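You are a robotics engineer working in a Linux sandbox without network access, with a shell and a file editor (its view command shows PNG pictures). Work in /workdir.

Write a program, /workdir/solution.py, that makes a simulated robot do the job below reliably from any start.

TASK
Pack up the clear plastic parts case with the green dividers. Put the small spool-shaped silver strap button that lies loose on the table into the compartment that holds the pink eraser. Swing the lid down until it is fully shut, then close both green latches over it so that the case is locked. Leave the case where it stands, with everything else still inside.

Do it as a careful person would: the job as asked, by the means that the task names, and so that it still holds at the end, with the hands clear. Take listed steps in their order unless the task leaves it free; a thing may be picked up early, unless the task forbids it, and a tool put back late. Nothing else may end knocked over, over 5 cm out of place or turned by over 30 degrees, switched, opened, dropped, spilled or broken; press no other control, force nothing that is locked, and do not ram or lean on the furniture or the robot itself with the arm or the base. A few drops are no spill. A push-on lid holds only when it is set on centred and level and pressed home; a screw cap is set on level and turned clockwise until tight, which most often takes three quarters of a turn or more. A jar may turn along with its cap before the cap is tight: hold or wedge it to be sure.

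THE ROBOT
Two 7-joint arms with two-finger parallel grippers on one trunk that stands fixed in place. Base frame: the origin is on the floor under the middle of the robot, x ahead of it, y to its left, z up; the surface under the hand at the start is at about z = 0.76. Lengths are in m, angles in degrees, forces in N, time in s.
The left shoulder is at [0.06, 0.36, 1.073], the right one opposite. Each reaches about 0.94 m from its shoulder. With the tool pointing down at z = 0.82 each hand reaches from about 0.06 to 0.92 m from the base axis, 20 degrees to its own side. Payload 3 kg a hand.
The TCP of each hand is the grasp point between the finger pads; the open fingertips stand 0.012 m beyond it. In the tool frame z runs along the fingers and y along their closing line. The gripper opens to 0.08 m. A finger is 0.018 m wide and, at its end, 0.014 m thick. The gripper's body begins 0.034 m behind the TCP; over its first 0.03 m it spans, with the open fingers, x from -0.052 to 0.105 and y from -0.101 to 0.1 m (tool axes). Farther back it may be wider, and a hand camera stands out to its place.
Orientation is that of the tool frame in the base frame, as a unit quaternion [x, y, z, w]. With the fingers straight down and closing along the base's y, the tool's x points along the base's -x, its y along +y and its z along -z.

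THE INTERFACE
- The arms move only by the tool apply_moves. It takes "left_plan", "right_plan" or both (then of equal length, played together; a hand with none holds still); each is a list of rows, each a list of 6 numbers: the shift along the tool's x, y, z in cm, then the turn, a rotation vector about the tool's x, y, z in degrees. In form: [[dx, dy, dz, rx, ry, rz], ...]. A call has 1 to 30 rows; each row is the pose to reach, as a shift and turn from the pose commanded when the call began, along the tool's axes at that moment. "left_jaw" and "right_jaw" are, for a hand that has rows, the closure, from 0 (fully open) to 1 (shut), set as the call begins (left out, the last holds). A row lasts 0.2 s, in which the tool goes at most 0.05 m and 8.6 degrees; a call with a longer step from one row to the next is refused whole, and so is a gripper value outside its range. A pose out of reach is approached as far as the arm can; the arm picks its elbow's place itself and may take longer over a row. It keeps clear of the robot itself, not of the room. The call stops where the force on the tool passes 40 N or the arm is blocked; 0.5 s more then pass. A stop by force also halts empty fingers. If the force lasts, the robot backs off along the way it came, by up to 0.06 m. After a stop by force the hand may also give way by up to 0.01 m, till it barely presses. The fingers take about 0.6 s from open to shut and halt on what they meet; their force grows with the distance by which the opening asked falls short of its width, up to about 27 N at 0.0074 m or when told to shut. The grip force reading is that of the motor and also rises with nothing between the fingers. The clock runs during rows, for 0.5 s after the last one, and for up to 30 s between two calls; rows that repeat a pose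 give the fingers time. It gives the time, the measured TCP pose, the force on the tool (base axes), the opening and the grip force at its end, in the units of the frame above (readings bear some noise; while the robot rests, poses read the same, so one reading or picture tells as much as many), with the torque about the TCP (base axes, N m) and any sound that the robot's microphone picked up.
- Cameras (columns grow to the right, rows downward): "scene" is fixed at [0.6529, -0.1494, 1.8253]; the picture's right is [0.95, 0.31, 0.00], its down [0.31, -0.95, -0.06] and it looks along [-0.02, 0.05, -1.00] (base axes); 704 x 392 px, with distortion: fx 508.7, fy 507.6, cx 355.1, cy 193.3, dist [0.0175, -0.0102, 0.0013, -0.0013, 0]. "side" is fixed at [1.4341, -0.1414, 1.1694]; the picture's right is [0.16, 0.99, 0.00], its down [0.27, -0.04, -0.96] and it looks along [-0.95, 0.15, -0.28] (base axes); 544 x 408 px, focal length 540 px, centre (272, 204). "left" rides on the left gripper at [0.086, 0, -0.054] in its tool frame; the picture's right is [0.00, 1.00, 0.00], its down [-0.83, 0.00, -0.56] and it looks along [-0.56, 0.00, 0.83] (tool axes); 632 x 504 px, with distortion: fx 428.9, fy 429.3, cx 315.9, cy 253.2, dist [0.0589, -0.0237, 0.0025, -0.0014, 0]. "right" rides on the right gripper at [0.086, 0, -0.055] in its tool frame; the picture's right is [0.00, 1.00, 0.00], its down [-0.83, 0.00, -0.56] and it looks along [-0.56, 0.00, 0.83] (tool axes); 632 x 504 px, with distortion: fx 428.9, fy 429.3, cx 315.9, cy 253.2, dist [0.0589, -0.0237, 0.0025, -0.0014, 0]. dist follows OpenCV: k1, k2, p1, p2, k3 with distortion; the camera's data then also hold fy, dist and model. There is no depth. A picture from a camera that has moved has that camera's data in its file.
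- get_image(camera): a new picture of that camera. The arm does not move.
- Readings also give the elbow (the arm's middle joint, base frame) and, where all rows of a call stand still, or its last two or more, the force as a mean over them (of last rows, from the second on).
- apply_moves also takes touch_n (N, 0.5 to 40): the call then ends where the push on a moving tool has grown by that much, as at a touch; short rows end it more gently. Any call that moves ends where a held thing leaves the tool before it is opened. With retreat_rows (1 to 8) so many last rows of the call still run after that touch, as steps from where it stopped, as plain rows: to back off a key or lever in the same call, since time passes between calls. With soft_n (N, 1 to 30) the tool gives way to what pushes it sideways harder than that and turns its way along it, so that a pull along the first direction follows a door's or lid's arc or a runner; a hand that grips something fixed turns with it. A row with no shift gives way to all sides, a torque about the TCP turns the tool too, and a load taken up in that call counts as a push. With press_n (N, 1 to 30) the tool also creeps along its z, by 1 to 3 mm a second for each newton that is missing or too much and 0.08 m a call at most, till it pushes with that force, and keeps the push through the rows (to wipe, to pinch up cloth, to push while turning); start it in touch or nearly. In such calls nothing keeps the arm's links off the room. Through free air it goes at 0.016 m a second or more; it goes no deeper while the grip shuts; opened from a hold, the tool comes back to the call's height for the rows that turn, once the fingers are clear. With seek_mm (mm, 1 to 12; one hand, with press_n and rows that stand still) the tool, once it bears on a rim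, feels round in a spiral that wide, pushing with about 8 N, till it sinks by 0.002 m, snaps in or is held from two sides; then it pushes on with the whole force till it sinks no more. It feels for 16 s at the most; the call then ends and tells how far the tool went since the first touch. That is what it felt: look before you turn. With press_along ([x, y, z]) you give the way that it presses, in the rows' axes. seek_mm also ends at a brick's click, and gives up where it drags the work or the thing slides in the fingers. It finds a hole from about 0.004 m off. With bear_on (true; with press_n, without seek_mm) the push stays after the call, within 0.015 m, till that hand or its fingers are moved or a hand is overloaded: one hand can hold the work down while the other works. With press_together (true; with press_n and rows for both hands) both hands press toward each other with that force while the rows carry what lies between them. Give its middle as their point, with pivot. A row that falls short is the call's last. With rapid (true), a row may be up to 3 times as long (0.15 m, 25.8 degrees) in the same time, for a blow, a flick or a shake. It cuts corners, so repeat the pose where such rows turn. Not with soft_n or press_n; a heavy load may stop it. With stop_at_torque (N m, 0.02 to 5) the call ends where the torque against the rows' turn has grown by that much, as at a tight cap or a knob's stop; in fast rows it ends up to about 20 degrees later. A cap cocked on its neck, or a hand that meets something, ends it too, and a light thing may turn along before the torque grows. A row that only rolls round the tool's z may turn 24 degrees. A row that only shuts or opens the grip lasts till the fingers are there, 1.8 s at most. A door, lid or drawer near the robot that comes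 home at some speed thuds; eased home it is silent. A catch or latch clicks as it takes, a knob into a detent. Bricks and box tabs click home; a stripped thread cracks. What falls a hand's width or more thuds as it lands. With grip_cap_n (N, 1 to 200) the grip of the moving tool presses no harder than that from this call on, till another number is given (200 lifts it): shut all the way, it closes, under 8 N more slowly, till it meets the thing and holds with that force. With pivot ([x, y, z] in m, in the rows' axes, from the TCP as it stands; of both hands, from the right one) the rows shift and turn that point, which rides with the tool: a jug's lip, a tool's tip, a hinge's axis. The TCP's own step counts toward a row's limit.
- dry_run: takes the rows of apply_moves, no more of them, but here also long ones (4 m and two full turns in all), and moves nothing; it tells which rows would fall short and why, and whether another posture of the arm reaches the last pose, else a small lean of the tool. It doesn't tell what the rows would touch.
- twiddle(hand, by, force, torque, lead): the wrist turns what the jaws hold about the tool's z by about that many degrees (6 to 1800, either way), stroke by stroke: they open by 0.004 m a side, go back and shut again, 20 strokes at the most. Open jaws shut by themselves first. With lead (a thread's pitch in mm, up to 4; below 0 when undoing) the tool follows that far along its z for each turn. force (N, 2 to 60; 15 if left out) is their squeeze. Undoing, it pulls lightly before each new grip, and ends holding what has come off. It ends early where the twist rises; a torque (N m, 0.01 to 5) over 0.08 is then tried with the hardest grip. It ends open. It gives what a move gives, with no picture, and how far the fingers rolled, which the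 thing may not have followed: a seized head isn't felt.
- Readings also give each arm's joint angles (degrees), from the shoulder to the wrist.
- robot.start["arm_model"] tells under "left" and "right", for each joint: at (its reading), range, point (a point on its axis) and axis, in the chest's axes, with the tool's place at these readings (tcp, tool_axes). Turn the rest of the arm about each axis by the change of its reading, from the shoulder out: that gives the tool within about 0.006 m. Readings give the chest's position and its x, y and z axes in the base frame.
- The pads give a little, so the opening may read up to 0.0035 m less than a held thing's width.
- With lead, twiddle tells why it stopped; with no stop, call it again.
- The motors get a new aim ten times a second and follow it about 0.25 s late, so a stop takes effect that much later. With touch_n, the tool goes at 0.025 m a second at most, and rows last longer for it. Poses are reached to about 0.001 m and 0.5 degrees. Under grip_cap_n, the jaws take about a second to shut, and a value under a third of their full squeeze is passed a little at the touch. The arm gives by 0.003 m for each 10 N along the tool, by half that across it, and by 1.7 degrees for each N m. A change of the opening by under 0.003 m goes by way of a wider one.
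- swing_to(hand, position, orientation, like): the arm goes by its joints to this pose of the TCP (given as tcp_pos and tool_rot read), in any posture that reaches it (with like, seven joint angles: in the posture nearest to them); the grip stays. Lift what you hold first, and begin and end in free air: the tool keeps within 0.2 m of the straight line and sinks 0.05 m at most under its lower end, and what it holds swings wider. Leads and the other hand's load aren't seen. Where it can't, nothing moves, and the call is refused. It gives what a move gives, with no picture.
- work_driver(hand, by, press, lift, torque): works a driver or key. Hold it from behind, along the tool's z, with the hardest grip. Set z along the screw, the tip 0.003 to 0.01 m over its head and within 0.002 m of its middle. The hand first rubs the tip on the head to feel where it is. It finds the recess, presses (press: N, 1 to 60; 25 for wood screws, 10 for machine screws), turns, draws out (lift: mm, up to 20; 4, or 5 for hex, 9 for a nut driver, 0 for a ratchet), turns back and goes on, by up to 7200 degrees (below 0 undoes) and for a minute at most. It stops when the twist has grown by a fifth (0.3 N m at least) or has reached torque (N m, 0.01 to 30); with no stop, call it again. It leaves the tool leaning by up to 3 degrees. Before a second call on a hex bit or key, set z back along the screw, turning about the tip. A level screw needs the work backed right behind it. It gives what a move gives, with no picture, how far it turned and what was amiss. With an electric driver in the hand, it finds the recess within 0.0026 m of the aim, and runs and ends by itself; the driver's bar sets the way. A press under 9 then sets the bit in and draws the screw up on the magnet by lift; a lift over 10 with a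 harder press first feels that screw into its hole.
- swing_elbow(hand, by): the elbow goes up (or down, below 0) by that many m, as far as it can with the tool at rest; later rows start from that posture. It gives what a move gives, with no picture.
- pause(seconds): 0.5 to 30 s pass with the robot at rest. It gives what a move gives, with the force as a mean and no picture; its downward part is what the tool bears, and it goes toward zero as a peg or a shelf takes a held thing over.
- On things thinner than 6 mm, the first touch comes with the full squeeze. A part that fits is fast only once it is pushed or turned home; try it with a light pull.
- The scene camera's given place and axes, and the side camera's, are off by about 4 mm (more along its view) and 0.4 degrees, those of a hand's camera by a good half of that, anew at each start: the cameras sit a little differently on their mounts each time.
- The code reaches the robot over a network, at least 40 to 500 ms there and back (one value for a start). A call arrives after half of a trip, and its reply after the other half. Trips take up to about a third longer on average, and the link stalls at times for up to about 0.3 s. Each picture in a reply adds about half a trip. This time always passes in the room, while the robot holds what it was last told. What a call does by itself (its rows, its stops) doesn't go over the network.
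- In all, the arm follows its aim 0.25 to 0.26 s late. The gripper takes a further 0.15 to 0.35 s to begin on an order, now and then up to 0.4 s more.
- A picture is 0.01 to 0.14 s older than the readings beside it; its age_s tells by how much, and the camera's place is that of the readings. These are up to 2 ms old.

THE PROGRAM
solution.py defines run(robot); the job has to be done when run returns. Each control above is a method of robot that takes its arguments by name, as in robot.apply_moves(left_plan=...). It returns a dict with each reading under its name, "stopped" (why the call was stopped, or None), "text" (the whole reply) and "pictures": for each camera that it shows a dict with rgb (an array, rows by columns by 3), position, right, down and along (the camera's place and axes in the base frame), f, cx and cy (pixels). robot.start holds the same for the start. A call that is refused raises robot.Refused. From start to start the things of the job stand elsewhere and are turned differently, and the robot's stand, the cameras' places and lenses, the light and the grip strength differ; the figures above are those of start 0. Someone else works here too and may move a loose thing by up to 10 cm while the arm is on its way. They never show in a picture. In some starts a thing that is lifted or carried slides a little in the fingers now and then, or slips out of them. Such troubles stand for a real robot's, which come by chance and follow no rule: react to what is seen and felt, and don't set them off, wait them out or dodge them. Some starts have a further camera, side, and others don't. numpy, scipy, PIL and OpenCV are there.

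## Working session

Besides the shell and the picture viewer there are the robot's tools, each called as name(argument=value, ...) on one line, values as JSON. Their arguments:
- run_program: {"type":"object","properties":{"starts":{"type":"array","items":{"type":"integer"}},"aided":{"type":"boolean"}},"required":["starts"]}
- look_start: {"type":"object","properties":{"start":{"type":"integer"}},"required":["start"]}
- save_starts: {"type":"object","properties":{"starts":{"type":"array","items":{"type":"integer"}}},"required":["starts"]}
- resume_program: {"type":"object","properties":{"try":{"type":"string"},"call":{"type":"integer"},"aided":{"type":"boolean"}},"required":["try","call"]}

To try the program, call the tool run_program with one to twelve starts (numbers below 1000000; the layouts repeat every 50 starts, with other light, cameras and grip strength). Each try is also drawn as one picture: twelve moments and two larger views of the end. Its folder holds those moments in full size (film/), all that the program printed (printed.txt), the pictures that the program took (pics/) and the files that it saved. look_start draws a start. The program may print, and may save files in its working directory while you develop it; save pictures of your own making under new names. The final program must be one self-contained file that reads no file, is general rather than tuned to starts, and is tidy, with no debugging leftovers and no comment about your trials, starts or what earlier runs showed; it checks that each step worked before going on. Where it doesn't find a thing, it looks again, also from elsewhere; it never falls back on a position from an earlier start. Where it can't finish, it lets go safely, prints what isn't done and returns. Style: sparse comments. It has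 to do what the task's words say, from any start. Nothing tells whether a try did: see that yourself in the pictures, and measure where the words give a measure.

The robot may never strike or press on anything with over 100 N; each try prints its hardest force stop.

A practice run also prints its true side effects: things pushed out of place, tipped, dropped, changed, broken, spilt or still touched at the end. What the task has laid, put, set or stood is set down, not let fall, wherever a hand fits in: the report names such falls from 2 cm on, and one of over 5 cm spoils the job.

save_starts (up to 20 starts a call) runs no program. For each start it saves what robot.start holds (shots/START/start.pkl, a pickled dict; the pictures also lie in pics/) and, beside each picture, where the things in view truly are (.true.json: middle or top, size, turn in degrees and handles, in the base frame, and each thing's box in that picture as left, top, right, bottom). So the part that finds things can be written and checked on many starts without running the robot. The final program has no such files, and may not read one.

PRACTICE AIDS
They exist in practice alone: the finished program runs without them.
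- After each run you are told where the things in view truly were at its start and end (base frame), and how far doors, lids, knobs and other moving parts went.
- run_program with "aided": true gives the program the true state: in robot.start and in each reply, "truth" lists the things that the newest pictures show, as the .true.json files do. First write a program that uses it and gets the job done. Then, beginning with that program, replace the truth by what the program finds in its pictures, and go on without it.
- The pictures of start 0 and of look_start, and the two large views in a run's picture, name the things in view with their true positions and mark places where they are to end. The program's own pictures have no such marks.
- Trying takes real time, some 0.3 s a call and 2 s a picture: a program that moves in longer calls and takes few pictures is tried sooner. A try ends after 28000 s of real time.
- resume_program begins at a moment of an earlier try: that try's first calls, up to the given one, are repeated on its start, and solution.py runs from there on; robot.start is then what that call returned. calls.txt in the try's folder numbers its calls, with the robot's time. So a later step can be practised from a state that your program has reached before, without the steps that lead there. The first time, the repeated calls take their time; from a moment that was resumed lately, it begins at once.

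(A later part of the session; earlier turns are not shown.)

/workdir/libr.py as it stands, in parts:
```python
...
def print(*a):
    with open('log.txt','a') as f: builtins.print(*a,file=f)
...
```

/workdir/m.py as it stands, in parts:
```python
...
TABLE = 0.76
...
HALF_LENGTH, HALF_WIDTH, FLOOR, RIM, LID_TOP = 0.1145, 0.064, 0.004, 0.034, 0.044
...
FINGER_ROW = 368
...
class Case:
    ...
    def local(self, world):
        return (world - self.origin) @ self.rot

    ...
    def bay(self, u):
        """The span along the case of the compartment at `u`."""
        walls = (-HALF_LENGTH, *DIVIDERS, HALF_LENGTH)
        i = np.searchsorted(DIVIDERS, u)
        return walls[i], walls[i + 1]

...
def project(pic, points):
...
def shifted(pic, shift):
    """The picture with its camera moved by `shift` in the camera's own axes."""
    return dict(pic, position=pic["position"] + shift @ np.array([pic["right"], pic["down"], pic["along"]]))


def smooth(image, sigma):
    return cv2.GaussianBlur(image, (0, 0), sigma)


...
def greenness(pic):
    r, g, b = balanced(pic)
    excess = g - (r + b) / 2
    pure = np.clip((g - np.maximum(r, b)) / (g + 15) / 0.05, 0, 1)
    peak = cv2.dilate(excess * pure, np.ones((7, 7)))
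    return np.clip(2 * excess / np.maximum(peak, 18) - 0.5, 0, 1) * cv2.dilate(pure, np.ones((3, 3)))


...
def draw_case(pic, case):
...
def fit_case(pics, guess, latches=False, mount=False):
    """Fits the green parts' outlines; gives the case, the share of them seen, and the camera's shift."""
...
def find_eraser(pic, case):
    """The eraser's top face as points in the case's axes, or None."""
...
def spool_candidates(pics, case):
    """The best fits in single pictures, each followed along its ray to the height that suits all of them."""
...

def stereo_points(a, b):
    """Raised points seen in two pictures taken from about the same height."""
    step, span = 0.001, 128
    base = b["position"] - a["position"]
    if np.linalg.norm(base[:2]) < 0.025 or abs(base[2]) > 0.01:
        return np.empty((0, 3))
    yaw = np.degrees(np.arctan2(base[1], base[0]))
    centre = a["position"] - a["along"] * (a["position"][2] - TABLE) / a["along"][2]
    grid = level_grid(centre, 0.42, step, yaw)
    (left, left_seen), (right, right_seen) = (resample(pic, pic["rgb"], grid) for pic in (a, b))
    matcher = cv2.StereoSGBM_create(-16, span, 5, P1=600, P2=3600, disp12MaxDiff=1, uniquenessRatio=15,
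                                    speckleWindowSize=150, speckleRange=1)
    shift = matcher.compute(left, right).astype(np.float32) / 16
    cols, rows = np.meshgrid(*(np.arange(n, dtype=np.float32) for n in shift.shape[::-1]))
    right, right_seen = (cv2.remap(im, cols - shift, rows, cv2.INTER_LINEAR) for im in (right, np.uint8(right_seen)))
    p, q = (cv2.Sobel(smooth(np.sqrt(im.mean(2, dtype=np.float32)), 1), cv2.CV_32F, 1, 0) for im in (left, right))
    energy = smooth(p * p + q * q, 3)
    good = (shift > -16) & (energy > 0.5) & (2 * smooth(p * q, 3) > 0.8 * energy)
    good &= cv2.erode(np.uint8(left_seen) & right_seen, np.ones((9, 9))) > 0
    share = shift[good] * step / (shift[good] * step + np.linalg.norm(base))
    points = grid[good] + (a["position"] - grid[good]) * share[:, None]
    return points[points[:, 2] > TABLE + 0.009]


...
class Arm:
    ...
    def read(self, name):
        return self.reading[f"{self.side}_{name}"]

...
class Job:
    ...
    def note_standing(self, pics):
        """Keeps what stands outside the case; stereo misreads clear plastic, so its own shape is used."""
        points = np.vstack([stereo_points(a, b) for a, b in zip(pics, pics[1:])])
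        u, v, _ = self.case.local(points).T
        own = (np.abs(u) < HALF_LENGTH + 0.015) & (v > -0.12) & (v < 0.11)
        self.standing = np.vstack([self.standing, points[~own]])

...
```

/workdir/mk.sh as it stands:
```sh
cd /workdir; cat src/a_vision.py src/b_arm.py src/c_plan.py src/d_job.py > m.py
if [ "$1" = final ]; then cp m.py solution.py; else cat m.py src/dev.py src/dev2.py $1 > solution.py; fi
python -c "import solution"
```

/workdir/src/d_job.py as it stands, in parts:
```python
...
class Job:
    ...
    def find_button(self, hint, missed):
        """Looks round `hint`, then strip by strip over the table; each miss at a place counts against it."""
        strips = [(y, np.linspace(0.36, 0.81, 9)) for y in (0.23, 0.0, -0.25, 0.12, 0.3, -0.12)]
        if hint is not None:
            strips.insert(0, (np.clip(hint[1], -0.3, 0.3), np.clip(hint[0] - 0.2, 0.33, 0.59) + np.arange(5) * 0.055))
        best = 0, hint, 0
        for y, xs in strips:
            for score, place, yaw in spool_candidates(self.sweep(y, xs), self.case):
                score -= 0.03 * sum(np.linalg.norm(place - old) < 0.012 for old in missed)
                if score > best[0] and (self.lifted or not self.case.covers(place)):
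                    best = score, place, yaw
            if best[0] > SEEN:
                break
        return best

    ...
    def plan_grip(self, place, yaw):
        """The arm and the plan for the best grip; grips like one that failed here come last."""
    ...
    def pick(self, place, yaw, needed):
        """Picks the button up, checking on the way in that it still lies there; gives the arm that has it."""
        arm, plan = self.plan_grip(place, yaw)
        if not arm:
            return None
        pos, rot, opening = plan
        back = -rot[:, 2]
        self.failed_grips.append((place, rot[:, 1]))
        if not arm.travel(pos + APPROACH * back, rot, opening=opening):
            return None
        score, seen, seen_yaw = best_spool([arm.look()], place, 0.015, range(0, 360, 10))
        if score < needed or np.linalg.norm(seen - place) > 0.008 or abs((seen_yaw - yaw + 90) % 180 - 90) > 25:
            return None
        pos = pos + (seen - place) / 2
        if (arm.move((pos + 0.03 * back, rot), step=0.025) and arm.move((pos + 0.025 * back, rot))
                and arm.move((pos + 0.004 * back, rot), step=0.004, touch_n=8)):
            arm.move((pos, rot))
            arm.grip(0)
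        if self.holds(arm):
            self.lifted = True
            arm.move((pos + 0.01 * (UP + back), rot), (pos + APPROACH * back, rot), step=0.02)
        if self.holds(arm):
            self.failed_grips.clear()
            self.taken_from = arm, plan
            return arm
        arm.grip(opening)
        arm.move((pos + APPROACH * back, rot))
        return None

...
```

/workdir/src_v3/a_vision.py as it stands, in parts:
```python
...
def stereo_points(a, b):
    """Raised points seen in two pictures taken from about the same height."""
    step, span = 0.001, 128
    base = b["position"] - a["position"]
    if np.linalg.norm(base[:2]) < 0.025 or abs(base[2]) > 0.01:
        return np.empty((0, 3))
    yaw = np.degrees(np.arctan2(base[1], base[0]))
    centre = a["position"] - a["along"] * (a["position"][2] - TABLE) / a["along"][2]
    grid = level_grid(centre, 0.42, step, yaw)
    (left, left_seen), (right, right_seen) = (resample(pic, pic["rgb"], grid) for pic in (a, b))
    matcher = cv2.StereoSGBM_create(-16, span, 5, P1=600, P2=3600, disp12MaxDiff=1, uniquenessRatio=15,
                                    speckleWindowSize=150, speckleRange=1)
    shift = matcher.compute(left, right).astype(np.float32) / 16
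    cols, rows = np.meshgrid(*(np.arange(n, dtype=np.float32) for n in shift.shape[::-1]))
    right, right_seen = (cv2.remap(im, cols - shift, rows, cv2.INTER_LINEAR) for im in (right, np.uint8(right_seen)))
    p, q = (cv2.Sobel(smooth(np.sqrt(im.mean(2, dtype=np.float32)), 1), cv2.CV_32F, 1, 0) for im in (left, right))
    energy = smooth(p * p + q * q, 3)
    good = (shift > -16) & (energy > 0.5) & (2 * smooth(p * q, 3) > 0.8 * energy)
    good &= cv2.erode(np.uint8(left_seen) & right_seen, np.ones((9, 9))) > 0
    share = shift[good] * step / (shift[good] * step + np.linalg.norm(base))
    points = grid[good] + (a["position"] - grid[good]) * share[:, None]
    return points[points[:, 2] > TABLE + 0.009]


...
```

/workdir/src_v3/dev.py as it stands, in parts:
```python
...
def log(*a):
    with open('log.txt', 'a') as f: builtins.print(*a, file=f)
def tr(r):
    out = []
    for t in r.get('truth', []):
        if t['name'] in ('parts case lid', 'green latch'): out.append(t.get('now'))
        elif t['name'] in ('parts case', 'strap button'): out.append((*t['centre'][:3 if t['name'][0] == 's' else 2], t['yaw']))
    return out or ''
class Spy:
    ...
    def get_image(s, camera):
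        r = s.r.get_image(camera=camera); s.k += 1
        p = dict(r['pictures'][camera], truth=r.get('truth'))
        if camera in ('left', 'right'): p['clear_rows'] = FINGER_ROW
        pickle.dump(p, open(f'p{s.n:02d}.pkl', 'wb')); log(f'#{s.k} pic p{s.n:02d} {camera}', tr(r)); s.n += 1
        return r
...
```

```bash
cd /workdir; sed -n 1,70p runs/029_start2187/calls.txt | cut -c1-110; ls runs/029_start2187/pics | head -50 | tr '\n' ' '; awk '{print $2,$3}' runs/029_start2187/calls.txt | grep -o "dry_run\|apply_moves\|get_image" | sort | uniq -c
```

```text
1 2.4 s apply_moves
2 5.0 s apply_moves
3 5.1 s get_image
4 6.5 s apply_moves
5 6.5 s get_image
6 11.5 s apply_moves
7 13.1 s apply_moves
8 13.1 s get_image
9 14.5 s apply_moves
10 14.7 s get_image
11 21.5 s apply_moves
12 22.8 s apply_moves
13 26.7 s apply_moves
14 26.7 s get_image
15 30.0 s apply_moves
16 30.0 s get_image
17 31.4 s apply_moves
18 31.5 s get_image
19 32.9 s apply_moves
20 32.9 s get_image
21 34.3 s apply_moves
22 34.4 s get_image
23 35.7 s apply_moves
24 35.8 s get_image
25 37.2 s apply_moves
26 37.2 s get_image
27 38.6 s apply_moves
28 38.6 s get_image
29 40.0 s apply_moves
30 40.1 s get_image
31 41.5 s apply_moves
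32 41.5 s get_image
33 67.0 s apply_moves
34 67.1 s get_image
35 68.5 s apply_moves
36 68.5 s get_image
37 69.9 s apply_moves
38 70.0 s get_image
39 71.3 s apply_moves
40 71.4 s get_image
41 72.8 s apply_moves
42 72.8 s get_image
43 90.6 s apply_moves
44 90.7 s get_image
45 92.1 s apply_moves
46 92.1 s get_image
47 93.5 s apply_moves
48 93.5 s get_image
49 94.9 s apply_moves
50 95.0 s get_image
51 96.4 s apply_moves
52 96.4 s get_image
53 115.1 s apply_moves
54 115.2 s get_image
55 116.6 s apply_moves
56 116.8 s get_image
57 118.3 s apply_moves
58 118.4 s get_image
59 119.8 s apply_moves
60 119.8 s get_image
61 121.2 s apply_moves
62 121.3 s get_image
63 139.7 s apply_moves
64 139.8 s get_image
65 141.2 s apply_moves
66 141.2 s get_image
67 142.6 s apply_moves
68 142.6 s get_image
69 144.0 s apply_moves
70 144.1 s get_image
000_left.json 000_left.png 000_right.json 000_right.png 000_scene.json 000_scene.png 000_side.json 000_side.png 004_right.json 004_right.png 006_right.json 006_right.png 010_right.json 010_right.png 012_right.json 012_right.png 018_left.json 018_left.png 020_left.json 020_left.png 022_left.json 022_left.png 025_left.json 025_left.png 027_left.json 027_left.png 029_left.json 029_left.png 031_left.json 031_left.png 034_left.json 034_left.png 036_left.json 036_left.png 038_left.json 038_left.png 041_left.json 041_left.png 043_left.json 043_left.png 045_left.json 045_left.png 047_left.json 047_left.png 050_left.json 050_left.png 053_left.json 053_left.png 055_left.json 055_left.png 
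```

```bash
cd /workdir && cat runs/029_start2187/pics/020_left.json; echo; cat > replay.py <<'E'
import json,glob,pickle,sys,numpy as np,cv2
import m; from m import *
np.set_printoptions(precision=4,suppress=True,linewidth=160)
def load(f):
    j=json.load(open(f[:-4]+'.json')); p={k:(np.array(v) if isinstance(v,list) else v) for k,v in j.items()}
    p['rgb']=cv2.imread(f)[...,::-1].copy(); p['clear_rows']=FINGER_ROW; return p
def pics(run,cam): return [load(f) for f in sorted(glob.glob(f'runs/{run}/pics/*_{cam}.png'))[1:]]
E
python - <<'E'
from replay import *
L=pics('029_start2187','left')[:10]; print(L[0].keys())
E
```

```text
{"position": [0.2731, 0.2015, 1.0865], "right": [0.0044, 1.0, 0.0039], "down": [0.8292, -0.0058, 0.5589], "along": [0.5589, 0.0008, -0.8292], "f": 428.9, "cx": 315.9, "cy": 253.2, "fy": 429.3, "dist": [0.0589, -0.0237, 0.0025, -0.0014, 0], "model": "radial", "age_s": 0.113}
dict_keys(['position', 'right', 'down', 'along', 'f', 'cx', 'cy', 'fy', 'dist', 'model', 'age_s', 'rgb', 'clear_rows'])
```

```bash
cd /workdir && cat > t40.py <<'E'
from replay import *
import types
run='029_start2187'
R=pics(run,'right')[:4]; L=pics(run,'left')[:10]
job=Job.__new__(Job); job.standing=np.empty((0,3))
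job.case,share,mount=fit_case(R,Case(0.66,-0.216,-3.6),mount=True); R=[shifted(p,mount) for p in R]
e=find_eraser(R[0],job.case); job.span=job.case.bay(e[:,0].mean()); job.contents=e
job.note_standing(R[:2]); job.note_standing(R[2:]); n0=len(job.standing)
seen,share,mount=fit_case([L[0]],job.case,mount=True); mount+=np.array([L[0]['right'],L[0]['down'],L[0]['along']])@(job.case.origin-seen.origin)
print('mount',mount,share); L=[shifted(p,mount) for p in L[1:]]
c=spool_candidates(L,job.case); print([(round(a,2),b,y) for a,b,y in c[:4]])
place,yaw=c[0][1:]
for i,(a,b) in enumerate(zip(L,L[1:])):
    P=stereo_points(a,b); d=np.linalg.norm((P-place)[:,:2],axis=1); s=(d<0.11)&(P[:,2]>place[2]+np.where(d<0.03,0.018,0.001))
    print(i,len(P),s.sum(), s.any() and (P[s].min(0),P[s].max(0), d[s].min()))
pickle.dump((job.__dict__,L,place,yaw),open('f2187.pkl','wb'))
E
python t40.py
```

```text
mount [-0.0008 -0.0044 -0.0015] 0.97327065
[(0.39, array([0.7933, 0.2281, 0.7675]), 195), (0.39, array([0.7933, 0.2281, 0.7675]), 195), (0.16, array([ 0.8666, -0.0252,  0.7675]), 15), (0.16, array([0.3635, 0.1662, 0.7795]), 180)]
0 14609 0 False
1 10704 0 False
2 8996 0 False
3 4356 0 False
4 4991 190 (array([0.8086, 0.3249, 0.7692]), array([0.8297, 0.3363, 0.785 ]), np.float64(0.10317469415416704))
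5 5337 647 (array([0.7443, 0.2996, 0.8724]), array([0.7858, 0.3278, 0.8802]), np.float64(0.07190404550844784))
6 3897 1442 (array([0.7276, 0.2011, 0.8774]), array([0.8405, 0.3286, 0.9468]), np.float64(0.054584469500623116))
7 1594 1194 (array([0.7539, 0.1815, 0.8709]), array([0.8899, 0.3193, 0.9444]), np.float64(0.05797416743045358))
```

```bash
cd /workdir && python - <<'E'
from replay import *
J,L,place,yaw=pickle.load(open('f2187.pkl','rb'))
tiles=[]
for i in (5,6,7):
    a,b=L[i],L[i+1]; P=stereo_points(a,b); hi=P[P[:,2]>0.86]
    im=a['rgb'][...,::-1].copy()
    for x,y in project(a,hi).astype(int): im[np.clip(y,0,503),np.clip(x,0,631)]=(0,0,255)
    cv2.circle(im,tuple(project(a,place).astype(int)),18,(0,255,0),1); tiles.append(im[:420])
tiles.append(L[8]['rgb'][:420,:,::-1])
cv2.imwrite('v.png',np.vstack([np.hstack(tiles[:2]),np.hstack(tiles[2:])]))
E
```

```text
(no output)
```

View /workdir/v.png

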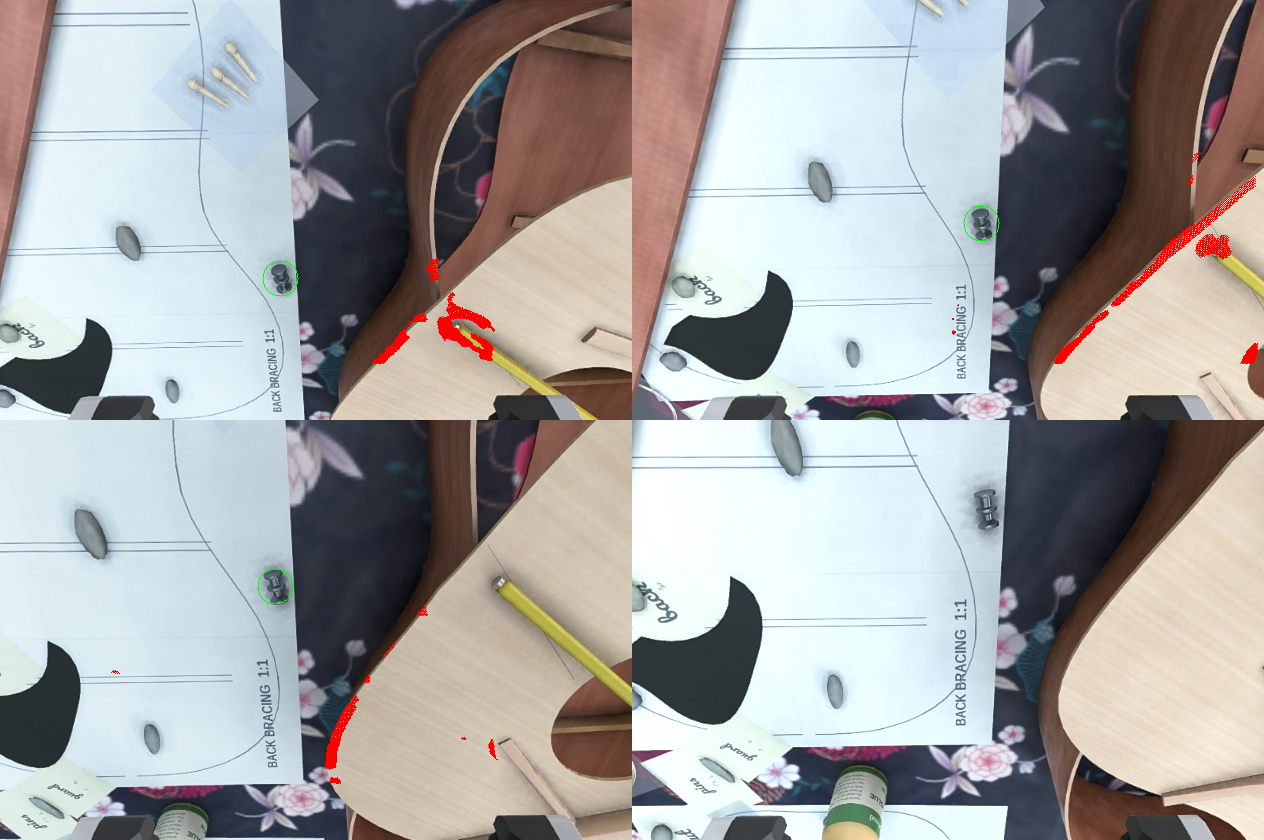

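```bash
cd /workdir && cat > t41.py <<'E'
from replay import *
import re,os
out=[]
for d in sorted(glob.glob('runs/02[5-9]_*')):
    run=d.split('/')[1]
    R=pics(run,'right')[:4]; L=pics(run,'left')[:10]
    best=None
    for x,y in ((.66,-.216),(.71,-.216),(.61,-.266),(.66,-.266),(.71,-.266)):
        c=Case(x,y,-3.6); s=sum((draw_case(p,c)*greenness(p)).sum() for p in R)
        if best is None or s>best[0]: best=s,c
    case,share,mount=fit_case(R,best[1],mount=True); R=[shifted(p,mount) for p in R]
    seen,share2,mount=fit_case([L[0]],case,mount=True); mount+=np.array([L[0]['right'],L[0]['down'],L[0]['along']])@(case.origin-seen.origin)
    L=[shifted(p,mount) for p in L[1:]]
    out.append(dict(run=run,case=case,R=R,L=L,off=best[1].origin-(.66,-.216,TABLE))); print(run,case.origin[:2],round(share,2),round(share2,2),end=' | ')
pickle.dump(out,open('sweeps.pkl','wb'))
E
time python t41.py | tail -c 600
```

```text
8 [ 0.659  -0.2164] 0.96 0.98 | 028_start1429 [ 0.7096 -0.2161] 0.95 0.98 | 028_start1481 [ 0.7098 -0.2658] 0.96 0.97 | 029_start2018 [ 0.6594 -0.2658] 0.95 0.97 | 029_start2082 [ 0.66  -0.266] 0.95 0.97 | 029_start2135 [ 0.7094 -0.2157] 0.96 0.98 | 029_start2187 [ 0.6601 -0.2156] 0.95 0.97 | 029_start2238 [ 0.6605 -0.2653] 0.96 0.97 | 029_start2289 [ 0.6601 -0.265 ] 0.96 0.97 | 029_start2340 [ 0.6595 -0.2157] 0.97 0.97 | 029_start2391 [ 0.66   -0.2157] 0.96 0.97 | 029_start2443 [ 0.6609 -0.2158] 0.96 0.97 | 029_start2494 [ 0.659 -0.266] 0.95 0.97 | 029_start2546 [ 0.6598 -0.2658] 0.95 0.98 | 
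real	1m4.341s
user	1m34.068s
sys	0m5.307s
```

```bash
cd /workdir && cat > t42.py <<'E'
from replay import *
import inspect
src=inspect.getsource(stereo_points).replace('def stereo_points','def stereo_raw').split('    share = shift[good]')[0]+'''
    share = shift * step / (shift * step + np.linalg.norm(base))
    pts = grid + (a["position"] - grid) * share[..., None]
    raised = good & (pts[..., 2] > TABLE + 0.009)
    n, lab, st, _ = cv2.connectedComponentsWithStats(np.uint8(raised))
    return np.c_[pts[raised], st[lab[raised], 4], (2 * smooth(p * q, 3) / energy)[raised], energy[raised], lab[raised]]
'''
exec(src)
D=pickle.load(open('sweeps.pkl','rb')); out=[]
for s in D:
    prs=[(s['R'][0],s['R'][1]),(s['R'][2],s['R'][3])]+list(zip(s['L'],s['L'][1:]))
    ps=[]
    for a,b in prs:
        P=stereo_raw(a,b)
        if P.shape[1]==3: P=np.zeros((0,7))
        ps.append(P.astype(np.float32))
    out.append(ps)
pickle.dump(out,open('stereo.pkl','wb'))
# consensus height map in the room's frame
N=(200,300); maps=[]
for s,ps in zip(D,out):
    P=np.vstack(ps)[:,:3]-s['off']; c=((P[:,:2]-(0.15,-0.7))/0.005).astype(int); ok=(c>=0).all(1)&(c<N).all(1)
    h=np.zeros(N,np.float32); np.maximum.at(h,tuple(c[ok].T),P[ok,2]-TABLE); maps.append(h)
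maps=np.array(maps); np.save('maps.npy',maps)
def col(h): return cv2.resize(cv2.applyColorMap(np.uint8(np.clip(h/0.2,0,1)*255),cv2.COLORMAP_TURBO),None,fx=2.6,fy=2.6,interpolation=0)
cv2.imwrite('v.png',np.hstack([col(np.median([cv2.dilate(h,np.ones((3,3))) for h in maps],0)),col(maps.max(0))]))
print(len(maps))
E
time python t42.py
```

```text
38<string>:25: RuntimeWarning: invalid value encountered in divide

real	2m8.140s
user	2m7.011s
sys	0m9.678s
```

View /workdir/v.png

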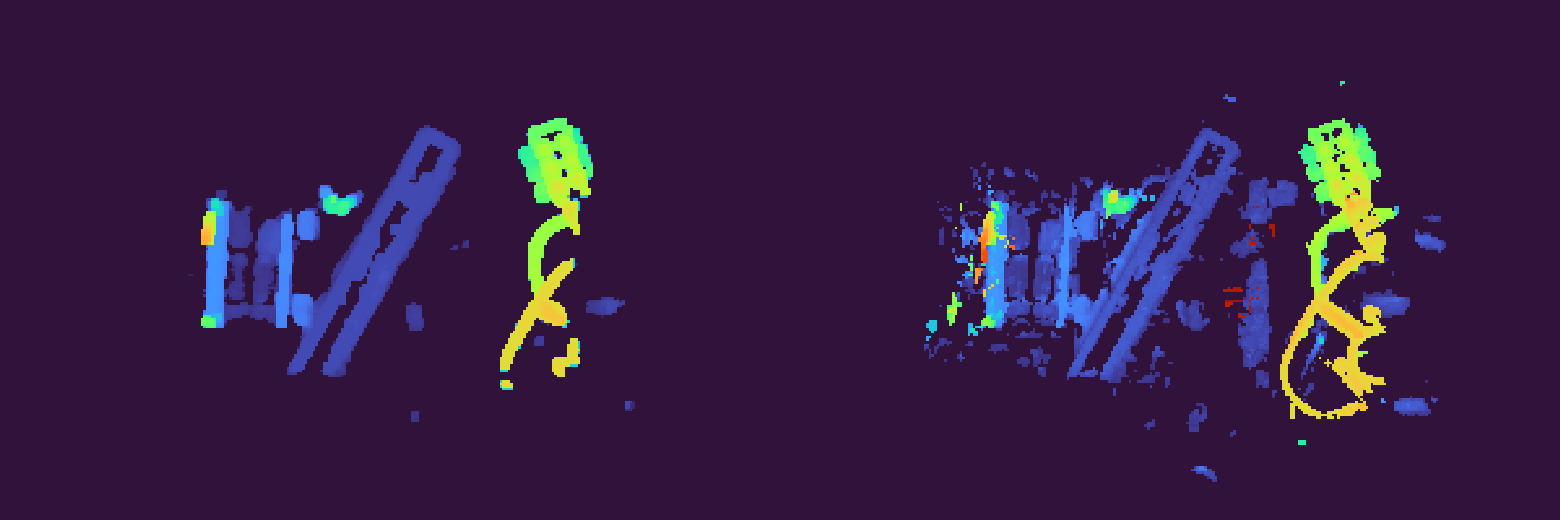

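```bash
cd /workdir && cat > t43.py <<'E'
from replay import *
D=pickle.load(open('sweeps.pkl','rb')); S=pickle.load(open('stereo.pkl','rb')); maps=np.load('maps.npy')
ref=np.sort([cv2.dilate(h,np.ones((7,7))) for h in maps],0)[-8]
real=[]
for s,ps in zip(D,S):
    for k,P in enumerate(ps):
        for l in np.unique(P[:,6]):
            Q=P[P[:,6]==l]; X=Q[:,:3]-s['off']; c=np.clip(((X[:,:2]-(0.15,-0.7))/0.005).astype(int),0,(199,299))
            u,v,_=s['case'].local(Q[:,:3]).T; own=(np.abs(u)<HALF_LENGTH+0.015)&(v>-0.12)&(v<0.11)
            ph=(X[:,2]-TABLE>ref[tuple(c.T)]+0.025)&~own
            if ph.mean()>0.3 and (X[:,1].mean()>-0.3 and X[:,1].mean()<0.42): print(s['run'][9:],k,'n',len(Q),X.mean(0).round(3),'ncc %.2f en %.1f'%(Q[:,4].mean(),Q[:,5].mean()),end='\n')
            elif X[:,2].mean()>0.8 and not own.any(): real.append(len(Q))
real=np.array(real)
for t in (20,50,100,200,400): print(t,'share of real tall points kept',real[real>=t].sum()/real.sum())
E
python t43.py | tail -60
```

```text
242 9 n 1034 [0.932 0.309 0.881] ncc 0.96 en 55.0
242 9 n 3 [0.928 0.288 0.876] ncc 0.80 en 40.0
242 9 n 126 [0.945 0.287 0.876] ncc 0.91 en 65.9
242 9 n 683 [0.937 0.385 0.882] ncc 0.93 en 2.2
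242 9 n 1 [0.944 0.361 0.881] ncc 0.88 en 0.5
242 9 n 74 [0.928 0.411 0.881] ncc 0.90 en 1.8
242 9 n 82 [0.929 0.418 0.892] ncc 0.89 en 4.8
245 1 n 12 [ 0.516 -0.295  0.802] ncc 0.84 en 30.5
249 9 n 1614 [0.932 0.306 0.88 ] ncc 0.96 en 50.6
249 9 n 170 [0.944 0.285 0.879] ncc 0.91 en 52.6
249 9 n 103 [0.948 0.355 0.88 ] ncc 0.91 en 2.3
249 9 n 907 [0.94  0.394 0.881] ncc 0.92 en 3.7
249 9 n 3 [0.916 0.417 0.882] ncc 0.81 en 0.5
249 9 n 3 [0.918 0.418 0.883] ncc 0.83 en 0.5
310 5 n 1 [0.616 0.203 0.942] ncc 0.81 en 1.8
310 9 n 1915 [0.927 0.3   0.881] ncc 0.95 en 89.3
310 9 n 26 [1.001 0.3   0.833] ncc 0.86 en 2.9
310 9 n 20 [0.945 0.353 0.882] ncc 0.85 en 0.8
310 9 n 108 [0.935 0.4   0.881] ncc 0.85 en 6.3
310 9 n 180 [0.938 0.393 0.887] ncc 0.91 en 9.3
310 9 n 63 [0.93  0.415 0.882] ncc 0.85 en 4.8
310 9 n 10 [0.931 0.417 0.892] ncc 0.82 en 7.3
347 8 n 27 [0.706 0.156 0.946] ncc 0.84 en 1.4
347 8 n 72 [0.706 0.166 0.946] ncc 0.88 en 1.7
347 8 n 60 [0.706 0.182 0.946] ncc 0.85 en 2.5
347 8 n 1 [0.721 0.209 0.945] ncc 0.81 en 5.6
347 8 n 4 [0.722 0.217 0.945] ncc 0.83 en 53.0
347 8 n 2 [0.702 0.215 0.946] ncc 0.82 en 19.4
347 8 n 1 [0.704 0.216 0.945] ncc 0.80 en 18.0
401 1 n 37 [0.532 0.    0.808] ncc 0.86 en 0.8
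401 1 n 25 [0.531 0.014 0.808] ncc 0.89 en 1.0
401 6 n 4 [0.55  0.215 0.947] ncc 0.84 en 11.7
427 6 n 16 [0.617 0.208 0.946] ncc 0.83 en 1.4
427 6 n 2 [0.617 0.214 0.946] ncc 0.81 en 1.6
1009 8 n 121 [0.729 0.165 0.95 ] ncc 0.90 en 3.0
1009 8 n 27 [0.728 0.175 0.95 ] ncc 0.86 en 3.1
1009 8 n 41 [0.728 0.184 0.95 ] ncc 0.85 en 2.5
1009 8 n 4 [0.742 0.201 0.95 ] ncc 0.83 en 21.4
1061 8 n 57 [0.735 0.159 0.944] ncc 0.88 en 1.3
1061 8 n 13 [0.734 0.168 0.944] ncc 0.85 en 1.8
1275 2 n 12 [0.31  0.378 0.828] ncc 0.81 en 27.4
1275 2 n 1 [0.306 0.38  0.832] ncc 0.81 en 33.2
1275 8 n 3 [0.705 0.164 0.947] ncc 0.81 en 3.2
1275 8 n 3 [0.705 0.172 0.947] ncc 0.83 en 6.6
1275 8 n 39 [0.705 0.178 0.947] ncc 0.90 en 5.7
1481 6 n 16 [0.585 0.203 0.947] ncc 0.88 en 1.1
1481 6 n 27 [0.602 0.247 0.947] ncc 0.93 en 44.7
1481 6 n 224 [0.586 0.247 0.947] ncc 0.97 en 29.1
2187 8 n 15 [0.744 0.202 0.947] ncc 0.89 en 15.0
2187 8 n 4 [0.736 0.201 0.947] ncc 0.82 en 17.0
2187 8 n 3 [0.728 0.203 0.947] ncc 0.83 en 18.6
2187 9 n 17 [0.755 0.183 0.944] ncc 0.86 en 1.5
2391 9 n 4 [0.758 0.186 0.944] ncc 0.81 en 1.0
2391 9 n 7 [0.758 0.192 0.945] ncc 0.82 en 1.0
2443 6 n 1 [0.606 0.206 0.945] ncc 0.89 en 3.6
20 share of real tall points kept 0.9963185732664162
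50 share of real tall points kept 0.9888653575066968
100 share of real tall points kept 0.9764462317585305
200 share of real tall points kept 0.9455142149926439
400 share of real tall points kept 0.8664164188954917
```

```bash
cd /workdir && python - <<'E'
def edit(p,pairs):
    s=open(p).read()
    for a,b in pairs:
        assert s.count(a)==1,a
        s=s.replace(a,b)
    open(p,'w').write(s)
edit('src/a_vision.py',[
("good = (shift > -16) & (energy > 0.5)","good = (shift > 0) & (shift < span - 20) & (energy > 0.5)"),
("""    share = shift[good] * step / (shift[good] * step + np.linalg.norm(base))
    points = grid[good] + (a["position"] - grid[good]) * share[:, None]
    return points[points[:, 2] > TABLE + 0.009]
""","""    share = shift * step / (np.abs(shift) * step + np.linalg.norm(base))
    points = grid + (a["position"] - grid) * share[..., None]
    raised = good & (points[..., 2] > TABLE + 0.009)
    _, patch, stats, _ = cv2.connectedComponentsWithStats(np.uint8(raised))
    return points[raised & (stats[patch, cv2.CC_STAT_AREA] > 40)]
""")])
edit('src/d_job.py',[
("""        arm, plan = self.plan_grip(place, yaw)
        if not arm:
            return None
""","""        arm, plan = self.plan_grip(place, yaw)
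        if not arm:
            # What seems to be in the way is measured afresh by the next look round this place.
            self.standing = self.standing[np.linalg.norm((self.standing - place)[:, :2], axis=1) > 0.12]
            return None
"""),
("""            strips.insert(0, (np.clip(hint[1], -0.3, 0.3), np.clip(hint[0] - 0.2, 0.33, 0.59) + np.arange(5) * 0.055))
""","""            first = np.clip(hint[0] - 0.2, 0.35, 0.59) - 0.01 * (len(missed) % 3)
            strips.insert(0, (np.clip(hint[1], -0.3, 0.3), first + np.arange(5) * 0.055))
""")])
E
sh mk.sh final && python t40.py | tail -4
python - <<'E'
from replay import *
fs=sorted(glob.glob('runs/029_start2443/pics/*_right.png'))[-4:]
print(fs)
c=Case(0.66,-0.216,-3.6)
for f in fs:
    c,sh,_=fit_case([load(f)],c,True); print(c.origin,round(c.yaw,1),np.round(c.latches,1),sh)
cv2.imwrite('v.png',np.hstack([cv2.imread(f)[0:380,130:500] for f in fs]))
E
sed -n 62,100p runs/029_start2443/calls.txt | awk '{printf "%s:%s%s ", $1,$2,substr($4,1,1)}'
```

```text
4 4951 190 (array([0.8086, 0.3249, 0.7692]), array([0.8297, 0.3363, 0.785 ]), np.float64(0.10317469415416704))
5 5295 646 (array([0.7443, 0.2996, 0.8724]), array([0.7858, 0.3278, 0.8802]), np.float64(0.07190404550844784))
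6 3844 1420 (array([0.742 , 0.2731, 0.8774]), array([0.8405, 0.3286, 0.8799]), np.float64(0.05947021110469833))
7 1453 1106 (array([0.7595, 0.2662, 0.8725]), array([0.8899, 0.3193, 0.8805]), np.float64(0.06037839792828961))
['runs/029_start2443/pics/078_right.png', 'runs/029_start2443/pics/097_right.png', 'runs/029_start2443/pics/115_right.png', 'runs/029_start2443/pics/136_right.png']
[ 0.6617 -0.2145  0.76  ] -3.4 [78.5 79.5] 0.87922716
[ 0.658  -0.2298  0.76  ] -7.5 [77.9 44.8] 0.8471673
[ 0.6617 -0.2232  0.76  ] -7.8 [77.6  0. ] 0.8603167
[ 0.6627 -0.2249  0.76  ] -7.1 [0. 0.] 0.82846755
62:131.3g 63:134.2a 64:137.0a 65:138.2a 66:140.0a 67:141.6a 68:143.1a 69:144.6a 70:146.2a 71:147.2a 72:148.8a 73:150.3a 74:151.3a 75:152.3a 76:154.1a 77:156.6a 78:156.7g 79:159.5a 80:162.3a 81:163.6a 82:165.4a 83:166.9a 84:168.4a 85:169.9a 86:171.5a 87:172.5a 88:174.0a 89:175.0a 90:176.6a 91:178.4a 92:180.8a 93:180.9g 94:186.4a 95:189.0a 96:191.8a 97:193.0a 98:194.8a 99:196.4a 100:197.9a 
```

View /workdir/v.png

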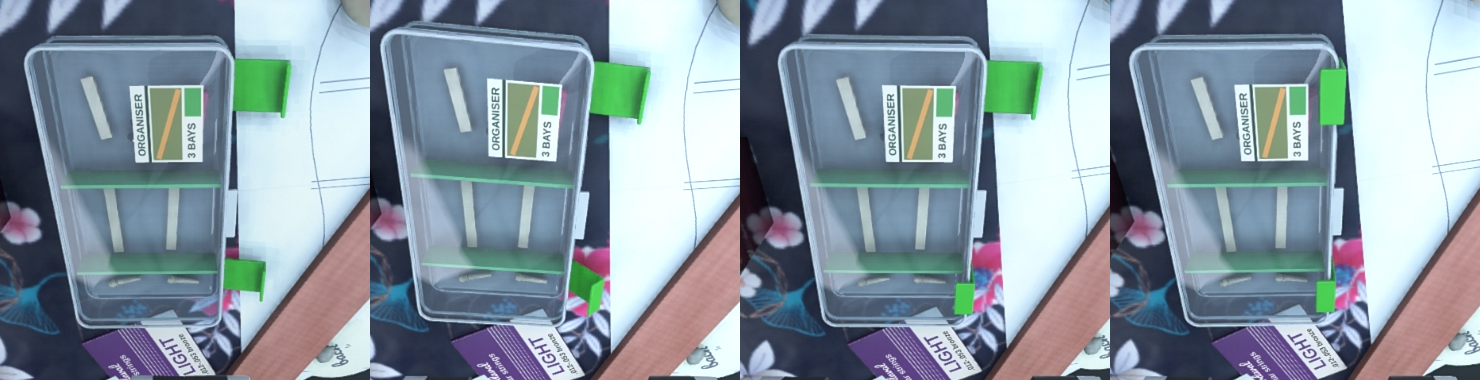

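```bash
cd /workdir && sh mk.sh
```

```text
(no output)
```

run_program(starts=[2187,2443], aided=true)

```text
start 2187: the program ran to its end; ended at 189 s after 97 calls; force stops 0; side effects: none; picture: runs/030_start2187/film.png
truly, at the start (base frame, m): strap button middle [0.794, 0.227, 0.768], turned -169.0 degrees; parts case middle [0.66, -0.216, 0.777], turned 176.0 degrees; parts case lid middle [0.655, -0.299, 0.857], turned to 100.0 degrees (shut 0.0, open 115.0); green latch middle [0.744, -0.131, 0.776], turned to 80.0 degrees (shut 0.0, open 80.0); green latch middle [0.581, -0.121, 0.776], turned to 80.0 degrees (shut 0.0, open 80.0); spare neck tuning key middle [0.519, 0.341, 0.843], turned to 0.0 degrees (shut 0.0, open 360.0); tuner power key middle [0.429, -0.349, 0.843], slid to -0.0 (shut 0.0, open 0.002); spray cap middle [0.526, -0.051, 0.876], turned 180.0 degrees; spray button middle [0.526, -0.051, 0.877], slid to -0.0 (shut 0.0, open 0.004); spare neck tuning key middle [0.484, 0.328, 0.837], turned to 0.0 degrees (shut 0.0, open 360.0); clip-on tuner middle [0.432, -0.365, 0.825], turned 176.0 degrees; spare neck tuning key middle [0.449, 0.315, 0.831], turned to 0.0 degrees (shut 0.0, open 360.0); high e string tuning key middle [0.545, -0.321, 0.828], turned to -0.0 degrees (shut 0.0, open 360.0); bridge pin middle [0.61, 0.209, 0.765], turned -144.0 degrees; bridge pin middle [0.631, 0.183, 0.765], turned -124.0 degrees; bridge pin middle [0.624, 0.199, 0.765], turned -130.0 degrees
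truly, at the end (base frame, m): strap button middle [0.606, -0.201, 0.771], turned -1.0 degrees; parts case middle [0.665, -0.21, 0.777], turned 176.0 degrees; parts case lid middle [0.665, -0.209, 0.801], turned to -0.0 degrees (shut 0.0, open 115.0); green latch middle [0.747, -0.15, 0.793], turned to -0.0 degrees (shut 0.0, open 80.0); green latch middle [0.584, -0.14, 0.793], turned to -0.0 degrees (shut 0.0, open 80.0); tuner power key middle [0.429, -0.349, 0.843], slid to -0.0 (shut 0.0, open 0.002); spare neck tuning key middle [0.448, 0.428, 0.837], turned to -0.0 degrees (shut 0.0, open 360.0); spare neck tuning key middle [0.483, 0.441, 0.843], turned to -0.0 degrees (shut 0.0, open 360.0); clip-on tuner middle [0.432, -0.365, 0.825], turned 176.0 degrees; spare neck tuning key middle [0.413, 0.416, 0.831], turned to -0.0 degrees (shut 0.0, open 360.0); spare neck tuning key middle [0.484, 0.328, 0.837], turned to 0.0 degrees (shut 0.0, open 360.0); spare neck tuning key middle [0.519, 0.341, 0.843], turned to 0.0 degrees (shut 0.0, open 360.0); a string tuning key middle [0.501, -0.429, 0.82], turned to 0.0 degrees (shut 0.0, open 360.0); d string tuning key middle [0.464, -0.427, 0.811], turned to 0.0 degrees (shut 0.0, open 360.0); spare neck tuning key middle [0.449, 0.315, 0.831], turned to 0.0 degrees (shut 0.0, open 360.0); low e string tuning key middle [0.538, -0.432, 0.828], turned to 0.0 degrees (shut 0.0, open 360.0)
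truly, parts that move: parts case lid turns from 0 (shut) to 115 (open) degrees: 100 at the start, -0 to 100 on the way, -0 at the end; green latch turns from 0 (shut) to 80 (open) degrees: 80 at the start, 80 to 80 on the way, 80 at the end; green latch turns from 0 (shut) to 80 (open) degrees: 80 at the start, 80 to 80 on the way, 80 at the end; spare neck tuning key turns from 0 (shut) to 360 (open) degrees: 0 at the start, 0 to 0 on the way, 0 at the end; tuner power key slides from 0 (shut) to 2 (open) mm: -0 at the start, -0 to -0 on the way, -0 at the end; spray button slides from 0 (shut) to 4 (open) mm: -0 at the start, -0 to -0 on the way, -0 at the end; spare neck tuning key turns from 0 (shut) to 360 (open) degrees: 0 at the start, 0 to 0 on the way, 0 at the end; spare neck tuning key turns from 0 (shut) to 360 (open) degrees: 0 at the start, 0 to 0 on the way, 0 at the end

start 2443: the program ran to its end; ended at 193 s after 98 calls; force stops 0; side effects: none; picture: runs/030_start2443/film.png
truly, at the start (base frame, m): strap button middle [0.713, 0.218, 0.768], turned -38.0 degrees; parts case middle [0.66, -0.216, 0.777], turned 176.0 degrees; parts case lid middle [0.655, -0.299, 0.857], turned to 100.0 degrees (shut 0.0, open 115.0); green latch middle [0.744, -0.131, 0.776], turned to 80.0 degrees (shut 0.0, open 80.0); green latch middle [0.581, -0.121, 0.776], turned to 80.0 degrees (shut 0.0, open 80.0); high e string tuning key middle [0.545, -0.321, 0.828], turned to -0.0 degrees (shut 0.0, open 360.0); b string tuning key middle [0.508, -0.319, 0.82], turned to -0.0 degrees (shut 0.0, open 360.0); low e string tuning key middle [0.538, -0.432, 0.828], turned to 0.0 degrees (shut 0.0, open 360.0); tuner power key middle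 [0.429, -0.349, 0.843], slid to -0.0 (shut 0.0, open 0.002); neck rest middle [0.636, -0.383, 0.808], turned 176.0 degrees; clip-on tuner middle [0.432, -0.365, 0.825], turned 176.0 degrees; g string tuning key middle [0.471, -0.316, 0.811], turned to -0.0 degrees (shut 0.0, open 360.0); spray cap middle [0.526, -0.051, 0.876], turned 180.0 degrees; spray button middle [0.526, -0.051, 0.877], slid to -0.0 (shut 0.0, open 0.004); spare neck tuning key middle [0.484, 0.328, 0.837], turned to 0.0 degrees (shut 0.0, open 360.0); spare neck tuning key middle [0.519, 0.341, 0.843], turned to 0.0 degrees (shut 0.0, open 360.0)
truly, at the end (base frame, m): strap button middle [0.603, -0.213, 0.771], turned 161.0 degrees; parts case middle [0.662, -0.215, 0.777], turned 176.0 degrees; parts case lid middle [0.662, -0.214, 0.801], turned to -0.0 degrees (shut 0.0, open 115.0); green latch middle [0.745, -0.156, 0.793], turned to -0.0 degrees (shut 0.0, open 80.0); green latch middle [0.582, -0.144, 0.793], turned to -0.0 degrees (shut 0.0, open 80.0); spare neck tuning key middle [0.448, 0.428, 0.837], turned to -0.0 degrees (shut 0.0, open 360.0); spare neck tuning key middle [0.483, 0.441, 0.843], turned to -0.0 degrees (shut 0.0, open 360.0); tuner power key middle [0.429, -0.349, 0.843], slid to -0.0 (shut 0.0, open 0.002); spare neck tuning key middle [0.413, 0.416, 0.831], turned to -0.0 degrees (shut 0.0, open 360.0); clip-on tuner middle [0.432, -0.365, 0.825], turned 176.0 degrees; spare neck tuning key middle [0.484, 0.328, 0.837], turned to 0.0 degrees (shut 0.0, open 360.0); spare neck tuning key middle [0.519, 0.341, 0.843], turned to 0.0 degrees (shut 0.0, open 360.0); spare neck tuning key middle [0.449, 0.315, 0.831], turned to 0.0 degrees (shut 0.0, open 360.0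); a string tuning key middle [0.501, -0.429, 0.82], turned to 0.0 degrees (shut 0.0, open 360.0); d string tuning key middle [0.464, -0.427, 0.811], turned to 0.0 degrees (shut 0.0, open 360.0); low e string tuning key middle [0.538, -0.432, 0.828], turned to 0.0 degrees (shut 0.0, open 360.0)
truly, parts that move: parts case lid turns from 0 (shut) to 115 (open) degrees: 100 at the start, -0 to 100.1 on the way, -0 at the end; green latch turns from 0 (shut) to 80 (open) degrees: 80 at the start, -0 to 80 on the way, -0 at the end; green latch turns from 0 (shut) to 80 (open) degrees: 80 at the start, 80 to 80 on the way, 80 at the end; high e string tuning key turns from 0 (shut) to 360 (open) degrees: -0 at the start, -0 to -0 on the way, -0 at the end; b string tuning key turns from 0 (shut) to 360 (open) degrees: -0 at the start, -0 to -0 on the way, -0 at the end; low e string tuning key turns from 0 (shut) to 360 (open) degrees: 0 at the start, 0 to 0 on the way, 0 at the end; tuner power key slides from 0 (shut) to 2 (open) mm: -0 at the start, -0 to -0 on the way, -0 at the end; g string tuning key turns from 0 (shut) to 360 (open) degrees: -0 at the start, -0 to -0 on the way, -0 at the end
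```

```bash
cd /workdir && cat > src/x_probe.py <<'E'

def run(robot):
    r = robot.start
    log(r['right_tcp_pos'], r['right_tool_rot'], r['right_ft_force'], r['right_wrist_torque'], r['right_opening'], r['right_grip_force'], tr(r))
    Spy(robot).get_image(camera='right')
E
sh mk.sh src/x_probe.py; python - <<'E'
import re
L=open('/workdir/runs/030_start2443/log.txt').read().split('\n')
idx=[i for i,l in enumerate(L) if 'fit_case' in l]
for l in L[idx[-3]-5:idx[-2]-3]:
    l=re.sub(r' z=\[.*?\] q7=\S+','',l); l=re.sub(r'\[\(0\.\d+, -0\.\d+, 0\.77\d, \S+\), ','[',l); l=re.sub(r'stopped in.*along as','TOUCH',l)
    print(l[:150].replace('array','').replace('np.float64',''))
E
```

```text
#58 r t=120.7 n=19 p=[0.6597, -0.1914, 0.8342] F=[0.6, 0.2, 0.5] op=0.0 g=15.1 [(0.658, -0.215, 176.0), 10.0, 80.0, 80.0]
#59 r t=123.5 n=15 p=[0.6619, -0.1869, 0.8158] F=[0.0, -0.5, 0.5] op=0.0 g=15.0 heard: thud TOUCH  [(0.658, -0.215, 176.0), -0.0, 80.0, 80.0]
#60 r t=124.7 n=3 p=[0.6621, -0.1882, 0.8308] F=[-0.6, -0.5, 0.5] op=0.0 g=15.5 [(0.658, -0.215, 176.0), -0.0, 80.0, 80.0]
#61 r t=127.0 n=8 p=[0.5912, -0.1769, 1.0304] F=[-0.3, -0.5, 0.7] op=0.0 g=15.4 [(0.658, -0.215, 176.0), -0.0, 80.0, 80.0]
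#62 pic p18 right [(0.658, -0.215, 176.0), -0.0, 80.0, 80.0]
  fit_case 0.4s (([ 0.6598, -0.2144]), (-3.36), ([78.6, 78.9]), 0.87, ([0., 0., 0.]))
#63 r t=129.9 n=9 p=[0.7375, -0.1377, 0.8488] F=[-0.9, -1.0, -0.2] op=0.0775 g=0.0 [(0.658, -0.215, 176.0), -0.0, 80.0, 80.0]
#64 r t=132.7 n=11 p=[0.7358, -0.1464, 0.8039] F=[0.2, 0.3, 1.3] op=0.0776 g=0.2 [(0.658, -0.216, 176.0), -0.0, 80.0, 80.0]
#65 r t=133.9 n=3 p=[0.7369, -0.1432, 0.8013] F=[-0.1, 0.0, -1.6] op=0.0775 g=0.1 [(0.658, -0.216, 176.0), -0.0, 80.0, 80.0]
#66 r t=135.8 n=6 p=[0.737, -0.143, 0.7964] F=[-3.9, -0.4, 10.0] op=0.0783 g=1.7 [(0.658, -0.216, 176.0), -0.0, 80.0, 80.0]
#67 r t=137.3 n=2 p=[0.7376, -0.1453, 0.7973] F=[-4.2, -1.0, 11.6] op=0.0731 g=2.8 [(0.659, -0.216, 176.0), -0.0, 80.0, 80.0]
#68 r t=138.3 n=2 p=[0.7379, -0.1467, 0.8011] F=[-1.5, -0.9, 11.0] op=0.0682 g=2.7 [(0.659, -0.216, 176.0), -0.0, 71.1, 80.0]
#69 r t=139.8 n=2 p=[0.7382, -0.1484, 0.8041] F=[0.4, 0.5, 10.9] op=0.0631 g=2.1 [(0.659, -0.216, 176.0), -0.0, 60.0, 80.0]
#70 r t=141.4 n=2 p=[0.7375, -0.1514, 0.8053] F=[-2.6, -5.7, 13.7] op=0.0658 g=4.0 [(0.659, -0.218, 175.0), -0.0, 48.3, 80.0]
#71 r t=142.4 n=2 p=[0.7381, -0.1536, 0.8086] F=[-0.2, 0.0, 11.6] op=0.0527 g=1.9 [(0.66, -0.214, 176.0), -0.0, 33.5, 80.0]
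#72 r t=143.9 n=2 p=[0.738, -0.1561, 0.8101] F=[-0.1, -0.6, 12.3] op=0.0477 g=0.9 [(0.66, -0.214, 176.0), -0.0, 25.7, 80.0]
#73 r t=145.4 n=2 p=[0.7381, -0.1592, 0.8112] F=[-0.6, 0.3, 11.8] op=0.0419 g=1.6 [(0.66, -0.214, 176.0), -0.0, 16.4, 80.0]
#74 r t=146.9 n=2 p=[0.7379, -0.1622, 0.8118] F=[1.6, 0.8, 11.6] op=0.0363 g=0.2 [(0.66, -0.214, 176.0), -0.0, 8.5, 80.0]
#75 r t=148.5 n=2 p=[0.7373, -0.1643, 0.8122] F=[1.1, -0.2, 10.5] op=0.0315 g=1.4 heard: click [(0.66, -0.214, 176.0), -0.0, -0.0, 80.0]
#76 r t=150.0 n=2 p=[0.7382, -0.1632, 0.8114] F=[0.1, -2.0, 11.3] op=0.0367 g=2.5 [(0.66, -0.215, 176.0), -0.0, -0.0, 80.0]
```

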